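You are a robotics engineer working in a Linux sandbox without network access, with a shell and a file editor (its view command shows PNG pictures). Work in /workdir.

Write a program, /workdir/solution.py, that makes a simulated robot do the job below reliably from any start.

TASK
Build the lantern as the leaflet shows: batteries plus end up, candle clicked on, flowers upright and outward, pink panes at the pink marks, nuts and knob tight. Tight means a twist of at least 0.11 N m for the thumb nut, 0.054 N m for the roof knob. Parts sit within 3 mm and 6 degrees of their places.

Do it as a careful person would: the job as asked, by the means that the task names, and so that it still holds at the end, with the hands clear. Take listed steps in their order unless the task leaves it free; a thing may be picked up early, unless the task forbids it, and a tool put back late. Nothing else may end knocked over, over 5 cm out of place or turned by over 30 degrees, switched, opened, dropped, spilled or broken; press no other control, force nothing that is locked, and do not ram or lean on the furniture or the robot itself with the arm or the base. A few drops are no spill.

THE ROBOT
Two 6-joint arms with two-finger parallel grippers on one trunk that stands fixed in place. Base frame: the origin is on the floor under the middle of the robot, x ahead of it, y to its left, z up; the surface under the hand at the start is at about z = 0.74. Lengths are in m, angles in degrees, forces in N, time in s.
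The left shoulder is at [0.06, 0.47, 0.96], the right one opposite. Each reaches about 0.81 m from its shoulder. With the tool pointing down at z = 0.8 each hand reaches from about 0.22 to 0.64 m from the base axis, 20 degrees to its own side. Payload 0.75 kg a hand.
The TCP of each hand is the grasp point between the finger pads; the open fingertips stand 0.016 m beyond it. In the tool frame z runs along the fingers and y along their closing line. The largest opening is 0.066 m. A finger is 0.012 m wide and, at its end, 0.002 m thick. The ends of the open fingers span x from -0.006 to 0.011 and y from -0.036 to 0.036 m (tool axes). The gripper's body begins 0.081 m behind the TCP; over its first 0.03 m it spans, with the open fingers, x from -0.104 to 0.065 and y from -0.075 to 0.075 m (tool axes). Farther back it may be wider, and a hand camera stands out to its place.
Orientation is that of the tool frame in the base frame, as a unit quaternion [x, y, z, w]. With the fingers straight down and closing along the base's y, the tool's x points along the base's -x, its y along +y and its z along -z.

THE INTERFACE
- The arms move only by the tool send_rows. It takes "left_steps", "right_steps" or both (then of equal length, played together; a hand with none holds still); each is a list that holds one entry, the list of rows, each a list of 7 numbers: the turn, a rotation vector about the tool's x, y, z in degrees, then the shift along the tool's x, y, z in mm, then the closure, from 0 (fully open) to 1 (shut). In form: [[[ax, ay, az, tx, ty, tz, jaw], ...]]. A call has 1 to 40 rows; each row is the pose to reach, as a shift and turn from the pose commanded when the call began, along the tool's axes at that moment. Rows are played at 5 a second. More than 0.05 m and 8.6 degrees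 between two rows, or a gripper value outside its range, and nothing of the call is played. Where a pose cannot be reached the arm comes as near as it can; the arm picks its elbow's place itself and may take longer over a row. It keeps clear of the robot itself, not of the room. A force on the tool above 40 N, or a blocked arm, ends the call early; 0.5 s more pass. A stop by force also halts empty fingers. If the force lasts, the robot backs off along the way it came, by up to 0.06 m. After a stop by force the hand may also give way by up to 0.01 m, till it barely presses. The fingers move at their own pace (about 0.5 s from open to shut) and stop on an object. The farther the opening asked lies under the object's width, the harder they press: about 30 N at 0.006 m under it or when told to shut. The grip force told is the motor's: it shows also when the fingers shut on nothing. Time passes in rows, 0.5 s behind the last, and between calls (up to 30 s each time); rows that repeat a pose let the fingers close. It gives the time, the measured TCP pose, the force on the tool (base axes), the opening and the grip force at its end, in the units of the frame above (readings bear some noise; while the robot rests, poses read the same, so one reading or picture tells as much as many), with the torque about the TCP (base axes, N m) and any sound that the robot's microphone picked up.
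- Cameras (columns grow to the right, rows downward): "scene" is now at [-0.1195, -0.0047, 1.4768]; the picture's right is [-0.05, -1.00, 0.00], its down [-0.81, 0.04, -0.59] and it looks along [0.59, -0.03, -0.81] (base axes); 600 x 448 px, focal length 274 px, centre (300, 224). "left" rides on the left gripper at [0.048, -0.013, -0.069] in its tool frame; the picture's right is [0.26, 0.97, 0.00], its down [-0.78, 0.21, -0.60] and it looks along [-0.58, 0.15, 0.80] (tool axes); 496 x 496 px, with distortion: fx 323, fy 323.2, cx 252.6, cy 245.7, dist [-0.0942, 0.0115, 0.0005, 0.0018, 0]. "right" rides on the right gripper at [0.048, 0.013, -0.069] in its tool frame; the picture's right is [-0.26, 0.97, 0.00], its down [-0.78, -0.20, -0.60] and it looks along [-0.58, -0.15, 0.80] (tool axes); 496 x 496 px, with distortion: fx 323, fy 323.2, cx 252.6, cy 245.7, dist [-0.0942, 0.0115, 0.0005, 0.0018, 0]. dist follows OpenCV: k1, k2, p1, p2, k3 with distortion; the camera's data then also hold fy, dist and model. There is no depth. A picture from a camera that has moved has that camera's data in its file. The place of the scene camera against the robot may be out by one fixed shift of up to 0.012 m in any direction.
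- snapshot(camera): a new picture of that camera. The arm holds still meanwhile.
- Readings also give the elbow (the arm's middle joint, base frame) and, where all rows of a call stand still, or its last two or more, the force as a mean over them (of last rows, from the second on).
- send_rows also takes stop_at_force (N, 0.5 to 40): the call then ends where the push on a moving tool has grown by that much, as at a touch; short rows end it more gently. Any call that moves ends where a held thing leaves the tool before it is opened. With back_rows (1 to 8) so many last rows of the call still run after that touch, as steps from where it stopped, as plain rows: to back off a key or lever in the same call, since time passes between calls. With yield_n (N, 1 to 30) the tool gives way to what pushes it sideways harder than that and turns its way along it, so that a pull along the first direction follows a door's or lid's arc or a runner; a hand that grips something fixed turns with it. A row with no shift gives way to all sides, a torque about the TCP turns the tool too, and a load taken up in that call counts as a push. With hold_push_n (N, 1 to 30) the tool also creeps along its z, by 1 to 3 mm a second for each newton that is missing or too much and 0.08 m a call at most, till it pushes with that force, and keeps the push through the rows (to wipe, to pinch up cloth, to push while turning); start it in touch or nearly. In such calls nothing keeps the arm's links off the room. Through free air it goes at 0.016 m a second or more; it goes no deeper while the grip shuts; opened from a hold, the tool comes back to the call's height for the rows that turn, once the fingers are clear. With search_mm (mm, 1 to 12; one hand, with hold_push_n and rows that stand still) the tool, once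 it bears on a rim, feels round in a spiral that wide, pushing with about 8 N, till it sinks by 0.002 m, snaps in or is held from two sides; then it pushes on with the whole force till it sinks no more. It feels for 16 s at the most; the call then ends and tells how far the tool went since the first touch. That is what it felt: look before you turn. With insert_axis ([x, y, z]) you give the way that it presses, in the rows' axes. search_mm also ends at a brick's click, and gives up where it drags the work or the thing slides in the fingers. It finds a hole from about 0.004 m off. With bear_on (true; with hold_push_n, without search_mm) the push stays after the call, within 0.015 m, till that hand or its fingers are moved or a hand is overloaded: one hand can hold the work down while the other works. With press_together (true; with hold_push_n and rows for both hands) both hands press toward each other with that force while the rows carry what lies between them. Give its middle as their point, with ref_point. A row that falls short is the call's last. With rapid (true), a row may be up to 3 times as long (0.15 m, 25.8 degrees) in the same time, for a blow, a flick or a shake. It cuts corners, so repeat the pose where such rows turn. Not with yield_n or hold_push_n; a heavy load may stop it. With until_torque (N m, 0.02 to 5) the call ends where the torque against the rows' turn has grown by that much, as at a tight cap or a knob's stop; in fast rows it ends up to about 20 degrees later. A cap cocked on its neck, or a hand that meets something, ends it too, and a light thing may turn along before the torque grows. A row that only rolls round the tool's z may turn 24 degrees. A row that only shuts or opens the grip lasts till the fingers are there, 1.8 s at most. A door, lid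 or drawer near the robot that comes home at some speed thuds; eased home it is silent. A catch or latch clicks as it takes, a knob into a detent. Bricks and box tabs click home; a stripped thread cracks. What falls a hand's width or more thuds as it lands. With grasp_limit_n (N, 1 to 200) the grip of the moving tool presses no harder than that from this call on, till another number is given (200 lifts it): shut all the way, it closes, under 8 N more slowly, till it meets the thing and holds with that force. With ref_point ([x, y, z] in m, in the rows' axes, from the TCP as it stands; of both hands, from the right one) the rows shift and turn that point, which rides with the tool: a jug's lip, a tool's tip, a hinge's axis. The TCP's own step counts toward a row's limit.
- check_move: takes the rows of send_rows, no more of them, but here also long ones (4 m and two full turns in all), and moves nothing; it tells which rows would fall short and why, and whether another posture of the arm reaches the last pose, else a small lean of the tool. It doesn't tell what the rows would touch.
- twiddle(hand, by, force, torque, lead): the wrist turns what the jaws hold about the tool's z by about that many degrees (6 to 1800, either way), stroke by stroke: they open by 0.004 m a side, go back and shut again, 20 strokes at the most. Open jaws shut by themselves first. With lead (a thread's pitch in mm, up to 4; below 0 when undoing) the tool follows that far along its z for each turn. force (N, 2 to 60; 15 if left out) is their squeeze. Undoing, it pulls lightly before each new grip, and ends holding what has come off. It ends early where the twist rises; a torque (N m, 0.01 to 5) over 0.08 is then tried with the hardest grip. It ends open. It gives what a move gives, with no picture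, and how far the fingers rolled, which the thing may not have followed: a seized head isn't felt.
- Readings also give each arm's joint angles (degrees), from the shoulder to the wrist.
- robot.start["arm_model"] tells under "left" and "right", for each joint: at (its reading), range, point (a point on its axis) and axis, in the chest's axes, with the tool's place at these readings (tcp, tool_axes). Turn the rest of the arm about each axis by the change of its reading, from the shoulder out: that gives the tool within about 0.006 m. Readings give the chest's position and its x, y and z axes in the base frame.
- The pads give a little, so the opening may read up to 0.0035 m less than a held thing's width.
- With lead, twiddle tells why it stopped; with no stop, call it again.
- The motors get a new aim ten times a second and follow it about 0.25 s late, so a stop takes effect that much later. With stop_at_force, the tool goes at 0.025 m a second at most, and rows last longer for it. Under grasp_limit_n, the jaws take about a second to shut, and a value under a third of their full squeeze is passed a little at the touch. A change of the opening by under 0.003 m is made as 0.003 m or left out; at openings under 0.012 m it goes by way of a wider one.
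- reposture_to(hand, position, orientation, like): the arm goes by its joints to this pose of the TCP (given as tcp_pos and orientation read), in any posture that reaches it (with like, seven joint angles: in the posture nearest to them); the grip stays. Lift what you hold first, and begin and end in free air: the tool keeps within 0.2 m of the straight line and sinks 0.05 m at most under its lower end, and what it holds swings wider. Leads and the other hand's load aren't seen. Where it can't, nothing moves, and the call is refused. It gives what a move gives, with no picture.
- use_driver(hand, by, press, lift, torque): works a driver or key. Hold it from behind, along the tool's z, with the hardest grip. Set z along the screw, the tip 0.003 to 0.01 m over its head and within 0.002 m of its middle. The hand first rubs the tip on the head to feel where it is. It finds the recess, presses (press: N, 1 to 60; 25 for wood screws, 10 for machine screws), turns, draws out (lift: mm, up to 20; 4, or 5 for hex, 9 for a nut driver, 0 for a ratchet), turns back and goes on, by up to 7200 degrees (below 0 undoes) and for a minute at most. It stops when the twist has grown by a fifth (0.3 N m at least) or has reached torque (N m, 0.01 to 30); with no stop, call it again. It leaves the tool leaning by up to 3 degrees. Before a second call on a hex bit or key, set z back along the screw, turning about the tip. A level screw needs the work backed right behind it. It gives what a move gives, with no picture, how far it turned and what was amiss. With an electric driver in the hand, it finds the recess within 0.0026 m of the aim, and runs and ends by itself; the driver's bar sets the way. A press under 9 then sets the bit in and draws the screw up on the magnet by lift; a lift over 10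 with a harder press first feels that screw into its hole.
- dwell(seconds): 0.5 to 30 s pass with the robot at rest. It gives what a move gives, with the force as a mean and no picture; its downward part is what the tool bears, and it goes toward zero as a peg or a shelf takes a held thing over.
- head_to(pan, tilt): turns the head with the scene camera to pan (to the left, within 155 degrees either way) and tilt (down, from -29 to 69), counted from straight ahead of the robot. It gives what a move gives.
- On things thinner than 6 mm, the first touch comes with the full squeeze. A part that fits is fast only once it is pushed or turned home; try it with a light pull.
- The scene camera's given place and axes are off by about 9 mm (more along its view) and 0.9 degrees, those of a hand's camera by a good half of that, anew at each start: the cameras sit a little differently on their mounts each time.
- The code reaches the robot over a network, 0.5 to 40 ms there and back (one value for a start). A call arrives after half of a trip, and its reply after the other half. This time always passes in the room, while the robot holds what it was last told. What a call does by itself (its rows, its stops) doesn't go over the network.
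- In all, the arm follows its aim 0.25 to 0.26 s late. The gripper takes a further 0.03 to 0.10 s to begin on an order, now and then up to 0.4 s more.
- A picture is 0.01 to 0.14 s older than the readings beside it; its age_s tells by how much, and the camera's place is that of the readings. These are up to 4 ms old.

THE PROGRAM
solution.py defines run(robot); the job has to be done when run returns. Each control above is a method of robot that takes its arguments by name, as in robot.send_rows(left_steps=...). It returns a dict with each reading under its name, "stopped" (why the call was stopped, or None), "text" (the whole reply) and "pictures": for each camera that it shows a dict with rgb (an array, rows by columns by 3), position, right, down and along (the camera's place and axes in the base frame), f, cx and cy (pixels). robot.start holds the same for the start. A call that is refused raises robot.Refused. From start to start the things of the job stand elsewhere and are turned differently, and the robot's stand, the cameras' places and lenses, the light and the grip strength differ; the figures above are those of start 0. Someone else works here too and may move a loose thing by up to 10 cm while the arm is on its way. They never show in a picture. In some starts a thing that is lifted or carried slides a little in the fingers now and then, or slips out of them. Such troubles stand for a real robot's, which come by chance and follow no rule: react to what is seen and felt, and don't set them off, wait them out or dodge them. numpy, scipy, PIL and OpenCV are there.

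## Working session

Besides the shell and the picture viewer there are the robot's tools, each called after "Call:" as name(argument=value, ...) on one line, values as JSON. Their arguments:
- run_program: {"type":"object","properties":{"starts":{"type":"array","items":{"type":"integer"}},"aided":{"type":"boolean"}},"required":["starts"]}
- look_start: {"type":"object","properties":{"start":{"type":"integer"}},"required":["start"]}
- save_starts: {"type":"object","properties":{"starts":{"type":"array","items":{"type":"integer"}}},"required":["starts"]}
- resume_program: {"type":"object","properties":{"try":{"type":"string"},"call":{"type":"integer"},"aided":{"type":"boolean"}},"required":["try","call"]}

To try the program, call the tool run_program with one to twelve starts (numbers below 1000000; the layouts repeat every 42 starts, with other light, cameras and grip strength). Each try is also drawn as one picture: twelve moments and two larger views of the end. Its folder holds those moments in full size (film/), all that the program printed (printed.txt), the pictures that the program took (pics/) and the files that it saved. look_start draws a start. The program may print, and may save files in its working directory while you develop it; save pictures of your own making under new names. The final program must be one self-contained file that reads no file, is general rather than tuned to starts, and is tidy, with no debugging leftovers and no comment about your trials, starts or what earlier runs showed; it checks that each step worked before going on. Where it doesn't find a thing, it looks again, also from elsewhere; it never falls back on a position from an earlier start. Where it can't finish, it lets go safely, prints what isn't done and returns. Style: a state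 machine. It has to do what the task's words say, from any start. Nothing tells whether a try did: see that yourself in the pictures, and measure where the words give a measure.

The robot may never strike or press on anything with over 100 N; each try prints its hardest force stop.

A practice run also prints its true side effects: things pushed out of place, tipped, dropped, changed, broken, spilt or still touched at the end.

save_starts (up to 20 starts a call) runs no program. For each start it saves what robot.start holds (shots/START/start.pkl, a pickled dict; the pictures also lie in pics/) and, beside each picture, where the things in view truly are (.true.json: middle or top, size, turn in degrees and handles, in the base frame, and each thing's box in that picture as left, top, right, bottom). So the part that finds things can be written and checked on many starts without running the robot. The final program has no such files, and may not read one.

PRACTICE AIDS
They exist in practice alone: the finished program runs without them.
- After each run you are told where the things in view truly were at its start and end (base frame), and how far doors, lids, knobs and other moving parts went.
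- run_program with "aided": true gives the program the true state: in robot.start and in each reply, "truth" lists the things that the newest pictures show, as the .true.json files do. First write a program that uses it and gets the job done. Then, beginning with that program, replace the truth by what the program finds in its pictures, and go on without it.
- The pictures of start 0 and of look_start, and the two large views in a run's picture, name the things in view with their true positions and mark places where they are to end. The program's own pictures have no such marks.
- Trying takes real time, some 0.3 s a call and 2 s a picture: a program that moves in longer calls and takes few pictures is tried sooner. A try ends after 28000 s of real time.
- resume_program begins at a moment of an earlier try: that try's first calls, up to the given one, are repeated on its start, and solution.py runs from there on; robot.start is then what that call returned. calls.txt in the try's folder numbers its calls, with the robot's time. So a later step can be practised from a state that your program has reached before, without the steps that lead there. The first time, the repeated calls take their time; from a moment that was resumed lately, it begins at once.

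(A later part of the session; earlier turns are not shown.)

```bash
cd /workdir; wc -l src/*.py dev/*.py solution.py
```

```text
   136 src/s00_head.py
    98 src/s10_kinematics.py
   138 src/s20_shape.py
   245 src/s25_parts.py
   205 src/s30_vision.py
   201 src/s50_arm.py
   117 src/s55_cell.py
   148 src/s57_eyes.py
   242 src/s60_plan.py
   306 src/s70_skills.py
    17 dev/cam.py
     1 dev/config.py
    73 dev/ex.py
    26 dev/feas.py
    15 dev/fitarm0.py
    12 dev/fitarm1.py
    42 dev/fitcal.py
    90 dev/fitfinger.py
    82 dev/fitkit.py
     6 dev/fits.py
    18 dev/gripview.py
   117 dev/harness.py
    54 dev/kin.py
    39 dev/meas.py
    21 dev/plantest.py
    14 dev/replay.py
    10 dev/show.py
    37 dev/sol_seq1.py
    45 dev/sol_seq2.py
    27 dev/stiff.py
     7 dev/t.py
    13 dev/t2.py
    34 solution.py
  2636 total
```

```bash
cd /workdir; cat src/s00_head.py src/s10_kinematics.py src/s20_shape.py
```

```text
"""Builds the flower lantern with two arms.

Lengths are in mm and angles in radians. Poses are 4x4 matrices in the kit's frame: its origin is
on the mat under the middle of the lantern's base, x points away from the robot and z up.
"""
import itertools

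import cv2
import numpy as np
from scipy.linalg import block_diag
from scipy.spatial import ConvexHull
from scipy.spatial.transform import Rotation

cv2.setNumThreads(1)
DEG = np.pi / 180
UP = np.array([0.0, 0.0, 1.0])
HANDS = ("left", "right")


# ---------------------------------------------------------------- rigid motions

def rot_about(axis, a):
    """Rotation matrices about a coordinate axis, for one angle or an array of them."""
    i, j = (axis + 1) % 3, (axis + 2) % 3
    R = np.zeros(np.shape(a) + (3, 3))
    R[..., axis, axis] = 1
    R[..., i, i] = R[..., j, j] = np.cos(a)
    R[..., j, i] = np.sin(a)
    R[..., i, j] = -R[..., j, i]
    return R


def rot_x(a):
    return rot_about(0, a)


def rot_y(a):
    return rot_about(1, a)


def rot_z(a):
    return rot_about(2, a)


def rot_exp(w):
    return cv2.Rodrigues(np.asarray(w, float))[0]


def rot_log(R):
    v = 0.5 * np.array([R[2, 1] - R[1, 2], R[0, 2] - R[2, 0], R[1, 0] - R[0, 1]])
    s, c = np.linalg.norm(v), 0.5 * (np.trace(R) - 1)
    if c < -0.9:
        return Rotation.from_matrix(R).as_rotvec()
    return v if s < 1e-9 else v * np.arctan2(s, c) / s


def pose(p=(0, 0, 0), R=np.eye(3)):
    T = np.zeros(np.broadcast_shapes(np.shape(p)[:-1], np.shape(R)[:-2]) + (4, 4))
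    T[..., :3, :3], T[..., :3, 3], T[..., 3, 3] = R, p, 1
    return T


def inverse(T):
    return np.linalg.inv(T)


def apply(T, points):
    """Points (or one point) moved by a pose; a stack of poses gives a stack of results."""
    if T.ndim == 2:
        return np.asarray(points) @ T[:3, :3].T + T[:3, 3]
    return np.atleast_2d(points) @ np.swapaxes(T[..., :3, :3], -1, -2) + T[..., None, :3, 3]


def shifted(T, d):
    return pose(T[..., :3, 3] + d, T[..., :3, :3])


def nudged(T, x):
    """T shifted by x[:3] and turned by x[3:] about its own origin, both in the parent's axes."""
    return pose(T[:3, 3] + x[:3], rot_exp(x[3:]) @ T[:3, :3])


def offset(A, B):
    """The x with nudged(B, x) == A."""
    return np.r_[A[:3, 3] - B[:3, 3], rot_log(A[:3, :3] @ B[:3, :3].T)]


def lever(d):
    """Takes a nudge about one point to the same nudge about a point d farther on."""
    J = np.eye(6)
    J[:3, 3:] = np.cross(np.eye(3), d).T
    return J


def turned(R):
    """Takes a nudge into axes turned by R."""
    return np.kron(np.eye(2), R)


def length(v):
    return np.linalg.norm(v, axis=-1)


def unit(v):
    return v / (length(v)[..., None] + 1e-12)


def wrap(a, period=2 * np.pi):
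    return (a + period / 2) % period - period / 2


def angle_between(a, b):
    return np.arccos(np.clip(np.sum(unit(a) * unit(b), -1), -1, 1))


def turn_onto(a, b):
    """The least rotation that takes the direction a to b."""
    axis = np.cross(a, b)
    if length(axis) < 1e-9:
        axis = np.cross(a, [0.3, 0.8, 0.5])
    return rot_exp(unit(axis) * angle_between(a, b))


def aimed(heading, pitch, roll=0.0):
    """Tool axes: from straight down, leant by pitch toward heading and rolled about the fingers."""
    return rot_z(heading) @ rot_y(-pitch) @ rot_z(roll) @ np.diag([-1.0, 1.0, -1.0])


def combinations(*lists):
    """Every choice of one value from each list, as one flat array per list."""
    return [a.ravel() for a in np.meshgrid(*lists, indexing="ij")]


def spread(shift, turn):
    """A 6x6 covariance from standard deviations in mm and degrees (numbers or triples)."""
    return np.diag(np.r_[np.broadcast_to(shift, 3), np.broadcast_to(turn, 3) * DEG] ** 2)
from s00_head import *


# ---------------------------------------------------------------- kinematics and its calibration

SHOULDER = {"left": np.array([60.0, 470, 960]), "right": np.array([60.0, -470, 960])}
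UPPER_ARM, FOREARM, HAND = np.array([59.55, 0, 300]), 300.0, 199.8
FLANGE_TO_TOOL = np.array([[0, 0, 1.0], [0, 1, 0], [-1, 0, 0]])
JOINT_LOW = np.array([-120, -95, 12, -166, 12, -166]) * DEG
JOINT_HIGH = np.array([120, 66, 165, 166, 119, 166]) * DEG


def forward(q):
    """Tool pose in the shoulder's frame, and a point on and the axis of each joint."""
    q = np.asarray(q)
    R1 = rot_z(q[..., 0])
    R3 = R1 @ rot_y(q[..., 1] + q[..., 2] - np.pi / 2)
    R4 = R3 @ rot_x(q[..., 3])
    R6 = R4 @ rot_y(q[..., 4]) @ rot_x(q[..., 5])
    elbow = R1 @ rot_y(q[..., 1]) @ UPPER_ARM
    wrist = elbow + FOREARM * R3[..., 0]
    points = np.stack([0 * elbow, 0 * elbow, elbow, wrist, wrist, wrist], -2)
    axes = np.stack([R1[..., 2], R1[..., 1], R1[..., 1], R3[..., 0], R4[..., 1], R6[..., 0]], -2)
    return pose(wrist + HAND * R6[..., 0], R6 @ FLANGE_TO_TOOL), points, axes


def backward(T):
    """Joint angles for tool poses in the shoulder's frame, with the wrist bent down; NaN out of reach."""
    R6 = T[..., :3, :3] @ FLANGE_TO_TOOL.T
    wrist = T[..., :3, 3] - HAND * R6[..., 0]
    upper, slant = length(UPPER_ARM), np.arctan2(UPPER_ARM[0], UPPER_ARM[2])
    c = (length(wrist) ** 2 - upper ** 2 - FOREARM ** 2) / (2 * upper * FOREARM)
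    bend = np.arccos(np.where(np.abs(c) <= 1, c, np.nan))
    q1 = np.arctan2(wrist[..., 1], wrist[..., 0])
    q2 = np.arctan2(length(wrist[..., :2]), wrist[..., 2]) - np.arctan2(FOREARM * np.sin(bend), upper + FOREARM * c) - slant
    M = np.swapaxes(rot_z(q1) @ rot_y(q2 + bend + slant - np.pi / 2), -1, -2) @ R6
    return np.stack([q1, q2, bend + slant, np.arctan2(M[..., 1, 0], -M[..., 2, 0]),
                     np.arccos(np.clip(M[..., 0, 0], -1, 1)), np.arctan2(M[..., 0, 1], M[..., 0, 2])], -1)


def joint_room(q):
    """By what angle the hand may turn before a joint, or the arm's length, is at its end; negative beyond that."""
    stretch = 3.0 * (0.996 - np.cos((q[..., 2] - 0.196) / 2))
    return np.nan_to_num(np.minimum(np.minimum(q - JOINT_LOW, JOINT_HIGH - q).min(-1), stretch), nan=-9)


def camera_mount(hand):
    side = 1 if hand == "left" else -1
    axes = np.array([[side * 0.2563, 0.9666, 0], [-0.7757, side * 0.2052, -0.5967], [-0.5766, side * 0.153, 0.8025]])
    u, _, vt = np.linalg.svd(axes.T)
    return pose([47.8, -side * 12.7, -69.3], u @ vt)


class Calibration:
    """Where an arm and its camera truly are for given joint readings.

    Its 18 unknowns are the shoulder's pose, the joints' zeros and the camera's place on the tool.
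    """

    DOUBT = np.r_[15, 15, 3, np.array([0.6, 0.6, 1, 1.3, 0.7, 0.4, 3.5, 1.6, 2.2]) * DEG, 4.5, 3.5, 5, np.full(3, 0.35 * DEG)]

    def __init__(self, hand, kit):
        self.shoulder, self.zero, self.mount = inverse(kit) @ pose(SHOULDER[hand]), np.zeros(6), camera_mount(hand)

    def adjust(self, x):
        self.shoulder, self.zero, self.mount = nudged(self.shoulder, x[:6]), self.zero + x[6:12], nudged(self.mount, x[12:])

    def tool(self, q):
        return self.shoulder @ forward(q + self.zero)[0]

    def joints(self, T):
        return backward(inverse(self.shoulder) @ T) - self.zero

    def camera(self, q):
        return self.tool(q) @ self.mount

    def forearm(self, q):
        """The pose of the elbow, with x along the forearm."""
        _, points, axes = forward(q + self.zero)
        along, across = axes[..., 3, :], axes[..., 2, :]
        return self.shoulder @ pose(points[..., 2, :], np.stack([along, across, np.cross(along, across)], -1))

    def skeleton(self, q):
        """Shoulder, elbow, wrist and the root of the fingers."""
        T, points, _ = forward(q + self.zero)
        line = np.concatenate([points[..., 1:4, :], (T[..., :3, 3] - 90 * T[..., :3, 2])[..., None, :]], -2)
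        return apply(self.shoulder, line)

    def by_joints(self, q, point):
        """How the joints nudge the hand about a point."""
        _, points, axes = forward(q + self.zero)
        points, axes = apply(self.shoulder, points), axes @ self.shoulder[:3, :3].T
        return np.c_[np.cross(axes, point - points), axes].T

    def slopes(self, q):
        """How the unknowns nudge the camera."""
        eye = self.camera(q)[:3, 3]
        return np.c_[lever(eye - self.shoulder[:3, 3]), self.by_joints(q, eye), turned(self.tool(q)[:3, :3])]
from s10_kinematics import *


# ---------------------------------------------------------------- shapes

def square(x, y, z, dx, dy):
    return np.array([(x + i * dx / 2, y + j * dy / 2, z) for i, j in ((-1, -1), (1, -1), (1, 1), (-1, 1))], float)


def ring(x, y, z, r, n):
    a = np.linspace(0, 2 * np.pi, n, endpoint=False)
    return np.c_[x + r * np.cos(a), y + r * np.sin(a), z + 0 * a]


def cuboid(xs, ys, zs):
    return np.array(list(itertools.product(xs, ys, zs)), float)


class Shape:
    """A rigid thing as convex solids (to hide and to hit) and edges (to be seen)."""

    def __init__(self, step=2.0):
        self.step = step
        self.solids, self.rounds = [], []
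        self.points, self.tangents = np.zeros((0, 3)), np.zeros((0, 3))
        self.skin = np.zeros((0, 3), np.float32)

    def solid(self, corners, spacing=5.0):
        """Adds a convex solid; points along its sharp ridges join the skin that may touch other things."""
        corners = np.asarray(corners, float)
        hull = ConvexHull(corners)
        planes = np.unique(hull.equations.round(5), axis=0)
        skin = [corners]
        for face, others, normal in zip(hull.simplices, hull.neighbors, hull.equations[:, :3]):
            for k, other in enumerate(others):
                a, b = sorted(np.delete(face, k))
                if normal @ hull.equations[other, :3] < 0.99:
                    n = int(length(corners[a] - corners[b]) / spacing)
                    skin.append(np.linspace(corners[a], corners[b], n + 2)[1:-1])
        skin = np.unique(np.vstack(skin).round(2), axis=0).astype(np.float32)
        middle = (corners.min(0) + corners.max(0)) / 2
        self.solids.append((planes.astype(np.float32), skin, middle, length(corners - middle).max()))
        self.skin = np.vstack([self.skin, skin])

    def edge(self, points, tangents):
        self.points = np.vstack([self.points, points])
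        self.tangents = np.vstack([self.tangents, tangents])

    def line(self, a, b):
        a, b = np.asarray(a, float), np.asarray(b, float)
        n = max(2, round(length(b - a) / self.step))
        self.edge(np.linspace(a, b, n + 2)[1:-1], np.tile(unit(b - a), (n, 1)))

    def loop(self, corners):
        for a, b in zip(corners, np.roll(corners, -1, axis=0)):
            self.line(a, b)

    def circle(self, x, y, z, r):
        points = ring(x, y, z, r, max(12, int(2 * np.pi * r / self.step)))
        self.edge(points, np.cross(UP, points - (x, y, z)) / r)

    def box(self, x, y, z0, z1, dx, dy, edges=True):
        low, high = square(x, y, z0, dx, dy), square(x, y, z1, dx, dy)
        self.solid(np.vstack([low, high]))
        if edges:
            self.loop(low)
            self.loop(high)
            for a, b in zip(low, high):
                self.line(a, b)

    def barrel(self, x, y, z0, z1, r0, r1=None, rims=(True, True), outline=True):
        r1 = r0 if r1 is None else r1
        n = 6 if max(r0, r1) < 5 else 10 if max(r0, r1) < 15 else 16
        self.solid(np.vstack([ring(x, y, z0, r0, n), ring(x, y, z1, r1, n)]), 8.0)
        for show, r, z in zip(rims, (r0, r1), (z0, z1)):
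            if show:
                self.circle(x, y, z, r)
        if outline:
            self.rounds.append((x, y, z0, z1, r0, r1))

    def edges_from(self, eye):
        """All edge samples, with the outlines of round solids as seen from eye."""
        points, tangents = [self.points], [self.tangents]
        for x, y, z0, z1, r0, r1 in self.rounds:
            d = np.hypot(eye[0] - x, eye[1] - y)
            r_eye = r0 + (r1 - r0) * (eye[2] - z0) / (z1 - z0)
            if abs(r_eye) >= d:
                continue
            n = max(2, int(np.hypot(z1 - z0, r1 - r0) / self.step))
            for side in (-1, 1):
                a = np.arctan2(eye[1] - y, eye[0] - x) + side * np.arccos(r_eye / d)
                low, high = (np.array([x + r * np.cos(a), y + r * np.sin(a), z]) for r, z in ((r0, z0), (r1, z1)))
                points.append(np.linspace(low, high, n + 2)[1:-1])
                tangents.append(np.tile(unit(high - low), (n, 1)))
        return np.vstack(points), np.vstack(tangents)

    def hides(self, eye, points, slack=0.15):
        """Which points lie behind one of the solids, but for one that houses the eye; all in the shape's frame."""
        hidden = np.zeros(len(points), bool)
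        rays = points - eye
        sights = unit(rays)
        for planes, _, middle, radius in self.solids:
            d = middle - eye
            near = np.flatnonzero(~hidden & (d @ d - np.maximum(sights @ d, 0) ** 2 < (radius + 2) ** 2))
            start = planes[:, :3] @ eye + planes[:, 3] + slack
            if len(near) and start.max() > 12:
                rate = rays[near] @ planes[:, :3].T
                t = -start / np.where(np.abs(rate) < 1e-9, 1e-9, rate)
                hidden[near] = np.maximum(np.where(rate < 0, t, 0).max(1), 0) < np.minimum(np.where(rate >= 0, t, 1).min(1), 1)
        return hidden


def depth_of(points, planes, T):
    """For each pose in T: how near the points, moved by it, come to the convex solid with these planes."""
    moved = (planes @ T).astype(np.float32)
    return (moved[..., :3] @ points.T + moved[..., 3:]).max(1).min(1)


def clearance(shape, poses, things, enough=25.0):
    """The least gap between the shape, at each of the poses, and the things [(shape, pose)]; at most enough."""
    poses = np.reshape(poses, (-1, 4, 4))
    gap = np.full(len(poses), enough)
    middles = apply(poses, np.array([s[2] for s in shape.solids]))
    radii = np.array([s[3] for s in shape.solids])
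    for other, place in things:
        theirs = apply(place, np.array([s[2] for s in other.solids]))
        rough = length(middles[:, :, None] - theirs) - radii[:, None] - np.array([s[3] for s in other.solids])
        if rough.min() >= enough:
            continue
        T = inverse(place) @ poses
        back = inverse(T)
        for i, j in zip(*np.nonzero(rough.min(0) < enough)):
            mine, solid = shape.solids[i], other.solids[j]
            k = np.flatnonzero((rough[:, i, j] < gap) & (gap > -1))
            k = k[(apply(T[k], mine[2])[:, 0] @ solid[0][:, :3].T + solid[0][:, 3]).max(1) - mine[3] < gap[k]]
            if len(k):
                gap[k] = np.minimum.reduce([gap[k], depth_of(mine[1], solid[0], T[k]), depth_of(solid[1], mine[0], back[k])])
    return gap
```

```bash
cd /workdir; cat src/s25_parts.py src/s30_vision.py
```

```text
from s20_shape import *


# ---------------------------------------------------------------- the grippers and the kit

FINGERTIP = 15.7
WIDEST = 66.0
TABLE = -11.0
DECK = 21.6
POCKET = DECK - 6
ROD_TOP = 152.8
RODS = [(50.0, 50.0), (50.0, -50.0), (-50.0, 50.0), (-50.0, -50.0)]
MAT = (-205.0, 115.0, -390.0, 390.0)
BORE = 9.5
PAD = np.array([3.3, 0, 9.5])
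GRIPPERS = {}


def gripper_shape(hand, gap):
    """The gripper's solids in the tool's frame."""
    key = hand, round(gap * 5) / 5
    if key not in GRIPPERS:
        if len(GRIPPERS) > 80:
            GRIPPERS.clear()
        shape = GRIPPERS[key] = Shape()
        for side in (-1, 1):
            def finger(points):
                return (np.array(points, float) + (0, key[1] / 2, 0)) * (1, side, 1)
            shape.solid(finger([(x, y, FINGERTIP) for x in (-1.7, 8.3) for y in (0, 1.8)]
                               + [(x, y, -51) for x in (-26, 21.5) for y in (6.6, 31)]))
            shape.solid(finger(np.vstack([cuboid((-28, 23), (6.6, 31), (-51, -56)), cuboid((-17, 17), (2, 28), (-82,))])), 7)
        side = -1 if hand == "left" else 1
        shape.solid(cuboid((-16, 16), (-75, 75), (-104, -81)), 7)
        shape.solid(cuboid((-24, 24), (-32, 32), (-215, -104)), 10)
        shape.solid([(x, y, z) for x, z in ((-104, -86), (-104, -116), (-70, -95), (-24, -122), (-24, -145), (-70, -134))
                     for y in (-23, 23)], 8)
        shape.solid([(x, side * y, z) for x, z in ((16, -88), (46, -69), (65, -80), (65, -90), (50, -102), (16, -102))
                     for y in (0, 27)], 8)
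    return GRIPPERS[key]


def finger_edges(gap):
    """The edges of the fingers that their own camera sees."""
    shape = Shape()
    a, b, c, apex = (-1.62, -0.08, 15.6), (8.2, 0.04, 15.8), (8.2, 1.71, 15.8), (1.9, 1.86, -1.84)
    for side in (-1, 1):
        for ends in ((a, b), (a, (-20.14, 5.06, -36.1)), (b, (18.09, 5.55, -36.1)), (c, (18.51, 24.72, -36.1)),
                     (apex, (8.63, 5.32, -36.1)), (apex, (-10.28, 5.17, -36.1))):
            shape.line(*(np.array(ends) + (0, gap / 2, 0)) * (1, side, 1))
    return shape


def forearm_shape():
    shape = Shape()
    shape.solid(cuboid((0, FOREARM), (-34, 34), (-28, 28)), 15)
    return shape


def base_shape():
    """The lantern's base with its pockets, pink marks and rods."""
    shape = Shape(3.0)
    shape.box(0, 0, 0, DECK, 150, 150)
    shape.loop(square(0, 0, DECK, 25, 43))
    for side in (-1, 1):
        shape.loop(square(side * 67, 0, DECK + 0.2, 10, 50))
    for x, y in RODS:
        shape.loop(square(x, y, DECK, 23.4, 23.4))
        shape.barrel(x, y, DECK, ROD_TOP - 1.5, 2.95, rims=(False, False))
        shape.circle(x, y, ROD_TOP, 1.9)
    return shape


def racks_shape():
    """What is fixed to the mat, and the mat's outline."""
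    shape = Shape(2.5)
    shape.box(-150, 0, 0, 13.5, 30, 84)
    for side in (-1, 1):
        shape.circle(-150, side * 25, 13.5, 7.7)
        shape.box(-90, 300 + side * 51.5, 0, 14, 94, 17, edges=False)
    for x, y in itertools.product((3, 73), (-180, -310)):
        shape.box(x, y, 0, 17, 20, 70, edges=False)
    shape.step = 6.0
    shape.loop(square((MAT[0] + MAT[1]) / 2, (MAT[2] + MAT[3]) / 2, 0, MAT[1] - MAT[0], MAT[3] - MAT[2]))
    return shape


def ground_shape():
    shape = Shape()
    shape.solid(cuboid(MAT[:2], MAT[2:], (TABLE, 0)), 1e3)
    shape.solid(cuboid((-500, 500), (-900, 900), (TABLE - 200, TABLE)), 1e4)
    return shape


def holder_shape():
    shape = Shape(1.5)
    shape.box(0, 0, 0, 6, 21.5, 40.5)
    shape.barrel(0, 0, 6, 9, 27, outline=False)
    shape.box(0, 0, 9, 45.8, 21.8, 40.8)
    for y in (-BORE, BORE):
        shape.circle(0, y, 45.8, 7.8)
    return shape


def battery_shape():
    shape = Shape(1.2)
    shape.barrel(0, 0, 0, 49, 7)
    shape.circle(0, 0, 35, 7)
    return shape


def candle_shape():
    shape = Shape()
    shape.barrel(0, 0, 0, 63.3, 27)
    shape.barrel(0, 0, 63.3, 66, 27, 23.7, rims=(False, True), outline=False)
    shape.barrel(0, 0, 71, 85, 4.4, 0.8, rims=(False, False))
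    return shape


def post_shape():
    shape = Shape()
    shape.box(0, 0, 0, 120, 22, 22, edges=False)
    outline = np.vstack([apply(pose(R=rot_z(k * np.pi / 2)), [(11, -11, 0), (11, -2.4, 0), (6, -2.4, 0), (6, 2.4, 0), (11, 2.4, 0)])
                         for k in range(4)])
    for z in (0, 120):
        shape.loop(outline + (0, 0, z))
        shape.circle(0, 0, z, 3.6)
    shape.step = 4.0
    for corner in outline[::5]:
        shape.line(corner, corner + (0, 0, 120))
    return shape


def pane_shape():
    """The flowers are on the face toward -x."""
    shape = Shape(3.0)
    shape.box(0, 0, 0, 113, 3, 87)
    return shape


def frame_shape():
    shape = Shape(3.0)
    for k, outline in itertools.product(range(4), ([(36, -15), (36, 15), (66, 15), (66, -15)], [(36, 15), (15, 36), (15, 66), (66, 66), (66, 15)])):
        shape.solid(apply(pose(R=rot_z(k * np.pi / 2)), [(x, y, z) for x, y in outline for z in (0, 6)]), 8)
    for z in (0, 6):
        shape.loop(square(0, 0, z, 132, 132))
        shape.circle(0, 0, z, 36)
        for x, y in RODS:
            shape.circle(x, y, z, 3.6)
    return shape


def nut_shape():
    shape = Shape(1.2)
    shape.barrel(0, 0, 0, 3, 6.4, rims=(True, False))
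    shape.barrel(0, 0, 3, 12, 11.3)
    for z in (0, 12):
        shape.circle(0, 0, z, 3.15)
    return shape


def roof_shape():
    shape = Shape()
    shape.barrel(0, 0, 0, 5.6, 35, rims=(True, False), outline=False)
    shape.barrel(0, 0, 5.6, 7.8, 46, outline=False)
    shape.barrel(0, 0, 7.8, 27.8, 46, 13.7, rims=(False, False))
    shape.barrel(0, 0, 27.8, 45.6, 13.7)
    shape.barrel(0, 0, 45.6, 54, 2.9, rims=(False, False))
    return shape


def knob_shape():
    shape = Shape(1.2)
    shape.barrel(0, 0, 0, 2, 7, rims=(True, False))
    shape.barrel(0, 0, 2, 12, 12.8)
    for z0, z1, r0, r1 in ((12, 14.6, 11, 9.6), (14.6, 16.7, 9.6, 5.6), (16.7, 17.5, 5.6, 1.5)):
        shape.barrel(0, 0, z0, z1, r0, r1, rims=(False, False))
    shape.circle(0, 0, 0, 3)
    return shape


class Kind:
    """A kind of part: its shape, how often it repeats about its z axis, and the ways to hold it."""

    def __init__(self, name, shape, turns, middle):
        self.name, self.shape, self.turns, self.middle = name, shape, turns, np.array([0, 0, middle])
        self.tools, self.widths, self.costs = np.zeros((0, 4, 4)), np.zeros(0), np.zeros(0)
        low = shape.skin[shape.skin[:, 2] < 0.1]
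        self.foot = low[[np.argmax(low @ (np.cos(a), np.sin(a), 0)) for a in (np.arange(4) + 0.4) * np.pi / 2]].astype(float)

    def hold(self, width, points, pitches, heading=0, cost=0.0, axes=np.eye(3)):
        """Adds the grips that have the pads at one of the points and leave the rest of the part alone."""
        k, pitch, roll = combinations(range(len(points)), np.array(pitches) * DEG, (0, np.pi))
        R = axes @ aimed(heading * DEG, pitch, roll)
        tools = pose(np.array(points)[k] - R @ PAD, R)
        tools = tools[clearance(gripper_shape("left", width + 6), tools, [(self.shape, np.eye(4))], 3.0) > 1.5]
        lever_arm = length(apply(tools, PAD)[:, 0, :2])
        self.tools = np.vstack([self.tools, tools])
        self.widths = np.r_[self.widths, np.full(len(tools), width)]
        self.costs = np.r_[self.costs, cost + 0.01 * lever_arm]
        return self

    def variants(self, T):
        """The poses that look the same as T; for a round part the first has its y axis level."""
        first = np.arctan2(T[2, 1], T[2, 0]) if self.turns > 4 and T[2, 2] < 0.999 else 0
        return T @ pose(R=rot_z(first + np.arange(self.turns) * 2 * np.pi / self.turns))


def on_axis(*heights):
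    return [(0, 0, z) for z in heights]


ROUND = 24
FOREARM_SHAPE = forearm_shape()
BASE = Kind("base", base_shape(), 2, 11)
HOLDER = (Kind("battery holder", holder_shape(), 2, 23)
          .hold(21.8, [(0, y, z) for y in (0, -8) for z in (30, 37)], range(-30, 91, 10), 90)
          .hold(40.8, on_axis(30, 37), range(0, 91, 10), 0))
BATTERY = Kind("battery", battery_shape(), ROUND, 25).hold(14, on_axis(40), range(0, 131, 10)).hold(14, on_axis(25, 12), range(60, 181, 15), cost=0.5)
CANDLE = Kind("candle", candle_shape(), ROUND, 35).hold(54, on_axis(52, 40), range(0, 131, 10)).hold(54, on_axis(15), range(90, 181, 15), cost=0.5)
POST = Kind("corner post", post_shape(), 4, 60).hold(22, on_axis(108, 90), range(0, 101, 10)).hold(22, on_axis(60, 25), range(45, 136, 15), cost=0.3)
PANES = [Kind(f"{colour} pane", pane_shape(), 1, 56).hold(3, [(0, y, 103) for y in (-20, 0, 20)], range(-90, 91, 10), 90)
         .hold(3, [(0, y, z) for y in (-30, 30) for z in (80, 45)], range(-105, 106, 15), 90, 0.3) for colour in ("pink", "blue")]
FRAME = Kind("top frame", frame_shape(), 4, 3).hold(30, [(-51, 0, 3)], range(-50, 51, 10), 90)
NUT = Kind("thumb nut", nut_shape(), ROUND, 7).hold(22.6, on_axis(10), range(0, 61, 10)).hold(22.6, on_axis(7), range(75, 181, 15), cost=0.5)
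ROOF = Kind("roof", roof_shape(), ROUND, 15).hold(27.4, on_axis(39), range(0, 71, 10))
NECK = Kind("roof", ROOF.shape, ROUND, 15).hold(27.4, [(2, 0, 37), (2, 0, 38)], range(70, 96, 5))
KNOB = Kind("roof knob", knob_shape(), ROUND, 9).hold(25.4, on_axis(10), range(0, 61, 10)).hold(25.4, on_axis(7), range(75, 181, 15), cost=0.5)


class Part:
    """One loose part: where it was last seen (None if lost), and whether it has been built in."""

    def __init__(self, kind, T):
        self.kind, self.shape, self.pose = kind, kind.shape, T
        self.built = kind is BASE

    @property
    def middle(self):
        return apply(self.pose, self.kind.middle)


def racked_parts():
    """The parts that come in their own stands on the mat."""
    return ([Part(POST, pose((65, 150 + 60 * k, 0))) for k in range(4)] + [Part(FRAME, pose((-90, 300, 14)))]
            + [Part(kind, pose((x + 2.4, y, 0), rot_y(-2.4 * DEG))) for x in (3, 73) for kind, y in zip(PANES, (-180, -310))])
from s25_parts import *


# ---------------------------------------------------------------- pictures and edge fitting

class Picture:
    """One camera picture with its lens, and the edge maps that fits are scored on."""

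    def __init__(self, data):
        self.rgb = np.ascontiguousarray(data["rgb"])
        self.size = np.array(self.rgb.shape[1::-1])
        self.focal = np.array([data["f"], data.get("fy", data["f"])], float)
        self.centre = np.array([data["cx"], data["cy"]], float)
        self.dist = np.array(data.get("dist", np.zeros(5)), float)
        u, _, vt = np.linalg.svd(np.array([data["right"], data["down"], data["along"]]).T)
        self.told = pose(1000 * np.array(data["position"]), u @ vt)
        self.smooth = cv2.GaussianBlur(self.rgb.astype(np.float32), (0, 0), 0.7)
        self.gx, self.gy = (cv2.Sobel(self.smooth, -1, i, 1 - i, ksize=3) / 8 for i in (1, 0))
        level = cv2.blur(self.smooth.mean(2), (5, 5))
        self.floor = 1.0 + 1.5 * float(np.median(np.abs(self.gx))) + 0.012 * level
        self.maps = {}

    def project(self, Q):
        """Pixels of points given in the camera's frame."""
        z = np.maximum(Q[..., 2], 1.0)
        x, y = Q[..., 0] / z, Q[..., 1] / z
        k1, k2, p1, p2, k3 = self.dist
        r2 = np.minimum(x * x + y * y, 2.5)
        g = 1 + r2 * (k1 + r2 * (k2 + r2 * k3))
        return self.centre + self.focal * np.stack([x * g + 2 * p1 * x * y + p2 * (r2 + 2 * x * x),
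                                                    y * g + p1 * (r2 + 2 * y * y) + 2 * p2 * x * y], -1)

    def rays(self, pixels):
        K = np.array([[self.focal[0], 0, self.centre[0]], [0, self.focal[1], self.centre[1]], [0, 0, 1]])
        flat = cv2.undistortPointsIter(np.asarray(pixels, float).reshape(-1, 1, 2), K, self.dist, None, None, (3, 20, 1e-9))
        return unit(np.c_[flat[:, 0], np.ones(len(flat))])

    def inside(self, Q, margin=3):
        uv = self.project(Q)
        return (Q[..., 2] > 15) & (uv > margin).all(-1) & (uv < self.size - 1 - margin).all(-1)

    def sample(self, image, uv):
        uv = np.asarray(uv, np.float32)
        return cv2.remap(image, uv[..., 0], uv[..., 1], cv2.INTER_LINEAR, borderMode=cv2.BORDER_REPLICATE)

    def edge_map(self, reach):
        """For 8 directions: how well an edge of that direction passes within reach pixels."""
        if 0 not in self.maps:
            maps = []
            for a in np.arange(8) * np.pi / 8:
                c, s = np.float32(np.cos(a)), np.float32(np.sin(a))
                across, along = (np.sqrt((g * g).mean(2)) for g in (self.gx * c + self.gy * s, self.gy * c - self.gx * s))
                m = np.maximum(across - 1.2 * along, 0) / self.floor
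                maps.append(m * m / (1 + m * m))
            self.maps[0] = np.array(maps, np.float32)
        if reach not in self.maps:
            disc = cv2.getStructuringElement(cv2.MORPH_ELLIPSE, (2 * reach + 1,) * 2)
            wide = [cv2.GaussianBlur(cv2.dilate(m, disc), (0, 0), 0.3 + 0.6 * reach) for m in self.maps[0]]
            self.maps[reach] = np.array([m - 0.6 * cv2.blur(m, (8 * reach + 9,) * 2) for m in wide])
        return self.maps[reach]

    def find_edges(self, uv, normal, reach):
        """The offset along each normal to the best edge nearby, and that edge's weight."""
        steps = np.arange(-np.ceil(reach) - 1, np.ceil(reach) + 1.25, 0.5)
        tangent = normal @ [[0, 1], [-1, 0]]
        at = uv[:, None] + steps[None, :, None] * normal[:, None]
        gx, gy = (sum(self.sample(g, at + k * tangent[:, None]) for k in (-1.2, 0, 1.2)) / 3 for g in (self.gx, self.gy))
        across = np.sqrt(((gx * normal[:, None, :1] + gy * normal[:, None, 1:]) ** 2).mean(2))
        along = np.sqrt(((gx * tangent[:, None, :1] + gy * tangent[:, None, 1:]) ** 2).mean(2))
        strength = np.maximum(across - 1.2 * along, 0)[:, 1:-1] / self.sample(self.floor, at)[:, 1:-1]
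        before, here, after = across[:, :-2], across[:, 1:-1], across[:, 2:]
        weight = np.where((here >= before) & (here > after), strength ** 2 / (1 + strength ** 2), 0)
        merit = weight * (1 + strength) ** 0.3 * np.exp(-0.5 * (steps[1:-1] / (0.6 * reach)) ** 2)
        i, k = np.arange(len(uv)), merit.argmax(1)
        fine = 0.25 * (before[i, k] - after[i, k]) / np.minimum(before[i, k] - 2 * here[i, k] + after[i, k], -1e-6)
        return steps[1:-1][k] + np.clip(fine, -0.25, 0.25), weight[i, k]


class Match:
    """A fitted pose, the information behind it, and the share of the expected edges that was found, in all and per view."""

    def __init__(self, T, info, found, counts, surprise=0.0):
        self.pose, self.info, self.count = T, info, counts.sum()
        self.shares = (found / np.maximum(counts, 1))[counts >= 15]
        self.share = self.shares.mean() if len(self.shares) and self.count >= 25 else 0.0
        self.merit = self.share - 0.002 * surprise


class Fit:
    """Fits the pose of a rigid group of shapes to the edges of one or more pictures.

    views: (picture, camera pose, [(shape, pose) that may hide the group]) in one common frame.
    group: [(shape, pose in the group's frame)].
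    slack: by how much each view may be off sideways, and by what share of its distance along the line of sight.
    """

    def __init__(self, views, group, slack=(0.0, 0.0)):
        self.views, self.group, self.slack = views, group, slack

    def visible(self, T, limit=900):
        """For each view the edge samples in sight: points and tangents in the group's frame."""
        found = []
        for picture, camera, others in self.views:
            M = inverse(camera) @ T
            eye = inverse(M)[:3, 3]
            parts = [(A, *shape.edges_from(apply(inverse(A), eye))) for shape, A in self.group]
            P = np.vstack([apply(A, p) for A, p, _ in parts])
            D = np.vstack([d @ A[:3, :3].T for A, _, d in parts])
            sight = P - eye
            span = np.linalg.norm(np.cross(unit(sight), D), axis=1)
            keep = np.flatnonzero(picture.inside(apply(M, P)) & (span > 0.2))
            if len(keep) > 3 * limit:
                keep = keep[np.linspace(0, len(keep) - 1, 3 * limit).astype(int)]
            for shape, A in self.group:
                keep = keep[~shape.hides(apply(inverse(A), eye), apply(inverse(A), P[keep]))]
            for shape, A in others:
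                B = inverse(A) @ T
                keep = keep[~shape.hides(apply(B, eye), apply(B, P[keep] - 1.5 * unit(sight[keep])), -0.6)]
            if len(keep) > limit:
                keep = keep[np.linspace(0, len(keep) - 1, limit).astype(int)]
            found.append((P[keep], D[keep]))
        return found

    def linearise(self, T, seen, errors):
        """For each view, off by its error: pixels, edge normals and d(pixel)/d(nudge of T)."""
        out = []
        for (picture, camera, _), (P, D), error in zip(self.views, seen, errors):
            R = camera[:3, :3]
            arm = P @ T[:3, :3].T
            Q = (arm + T[:3, 3] + error - camera[:3, 3]) @ R
            uv = picture.project(Q)
            slope = np.stack([(picture.project(Q + 0.01 * R[k]) - uv) / 0.01 for k in range(3)], -1)
            tangent = unit(np.einsum("nij,nj->ni", slope, D @ T[:3, :3].T))
            out.append((uv, tangent @ [[0, 1], [-1, 0]], np.concatenate([slope, np.cross(arm[:, None], slope)], -1)))
        return out

    def search(self, T, cov, keep=4, budget=2500):
        """Poses within about 2.5 sigma of T where many edges of the right direction lie."""
        lines = self.linearise(T, self.visible(T, 160), np.zeros((len(self.views), 3)))
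        if sum(len(uv) for uv, _, _ in lines) < 12:
            return [T], 1.0
        values, vectors = np.linalg.eigh(cov)
        root = vectors * np.sqrt(np.maximum(values, 0))
        effect = np.vstack([np.einsum("ni,nij->nj", n, J) for _, n, J in lines]) @ root
        _, sizes, axes = np.linalg.svd(effect / np.sqrt(len(effect)), full_matrices=False)
        step = 1.3
        while np.prod(2 * np.floor(2.5 * sizes / step) + 1) > 2 * budget:
            step *= 1.15
        counts = np.floor(2.5 * sizes / step).astype(int)
        if not counts.any():
            return [T], 1.0
        grid = np.array(list(itertools.product(*[np.arange(-c, c + 1) * step / (s + 1e-9) for c, s in zip(counts, sizes)])))
        grid = grid[(grid ** 2).sum(1) < 10]
        moves = grid @ axes @ root.T
        score = -0.004 * (grid ** 2).sum(1)
        for (picture, _, _), (uv, normal, J) in zip(self.views, lines):
            if len(uv):
                at = np.rint(uv + (moves @ J.reshape(-1, 6).T).reshape(len(moves), -1, 2)).astype(int)
                at = np.clip(at, 0, picture.size - 1)
                direction = np.rint(np.arctan2(normal[:, 1], normal[:, 0]) * 8 / np.pi).astype(int) % 8
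                score += picture.edge_map(int(np.clip(round(0.6 * step), 1, 4)))[direction, at[..., 1], at[..., 0]].sum(1) / len(effect)
        best = []
        while len(best) < keep and score.max() > -1:
            k = score.argmax()
            best.append(nudged(T, moves[k]))
            score[np.linalg.norm((grid - grid[k]) * sizes, axis=1) < 2.1 * step] = -2
        return best, step

    def refine(self, T, prior, cov, reaches):
        """Moves T onto the edges nearby, looking so many pixels far in each round."""
        m = len(self.views)
        sights = np.array([T[:3, 3] - camera[:3, 3] for _, camera, _ in self.views])
        roots = self.slack[0] * np.eye(3) + self.slack[1] * sights[:, :, None] * unit(sights)[:, None]
        stiffness, errors = block_diag(np.linalg.inv(cov), np.eye(3 * m)), np.zeros(3 * m)
        for n, reach in enumerate(reaches):
            if n % 3 == 0:
                seen = self.visible(T)
                counts = np.array([len(P) for P, _ in seen])
                if counts.sum() < 12:
                    return Match(T, np.zeros((6, 6)), np.zeros(m), counts)
            rows = []
            for v, (uv, normal, J) in enumerate(self.linearise(T, seen, np.einsum("vij,vj->vi", roots, errors.reshape(m, 3)))):
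                if len(uv):
                    A = np.zeros((len(uv), 6 + 3 * m))
                    A[:, :6] = np.einsum("ni,nij->nj", normal, J)
                    A[:, 6 + 3 * v:9 + 3 * v] = A[:, :3] @ roots[v]
                    rows.append((A, *self.views[v][0].find_edges(uv, normal, reach)))
            A, gap, weight = (np.concatenate(part) for part in zip(*rows))
            trust = np.repeat(240 / np.maximum(counts, 60), counts)
            x, away = np.zeros(6 + 3 * m), np.r_[offset(T, prior), errors]
            for _ in range(4):
                w = trust * weight / (1 + ((gap - A @ x) / (0.3 * reach)) ** 2) ** 2
                info = (A.T * w) @ A
                x = np.linalg.solve(info + stiffness, (A.T * w) @ gap - stiffness @ away)
            T, errors = nudged(T, x[:6]), errors + x[6:]
        found = np.bincount(np.repeat(range(m), counts), weight * np.exp(-0.5 * ((gap - A @ x) / 0.7) ** 2), m)
        info = info[:6, :6] - info[:6, 6:] @ np.linalg.solve(info[6:, 6:] + np.eye(3 * m), info[6:, :6])
        away = np.r_[offset(T, prior), errors]
        return Match(T, info, found, counts, away @ stiffness @ away)

    def solve(self, prior, cov, keep=4):
        """Searches round the prior, and refines the best match."""
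        starts, step = self.search(prior, cov, keep)
        rough = [self.refine(T, prior, cov, (max(3, 1.5 * step), max(3, step), 2.5)) for T in starts]
        return self.refine(max(rough, key=lambda match: match.merit).pose, prior, cov, (2.5, 2, 2, 1.6, 1.6))
```

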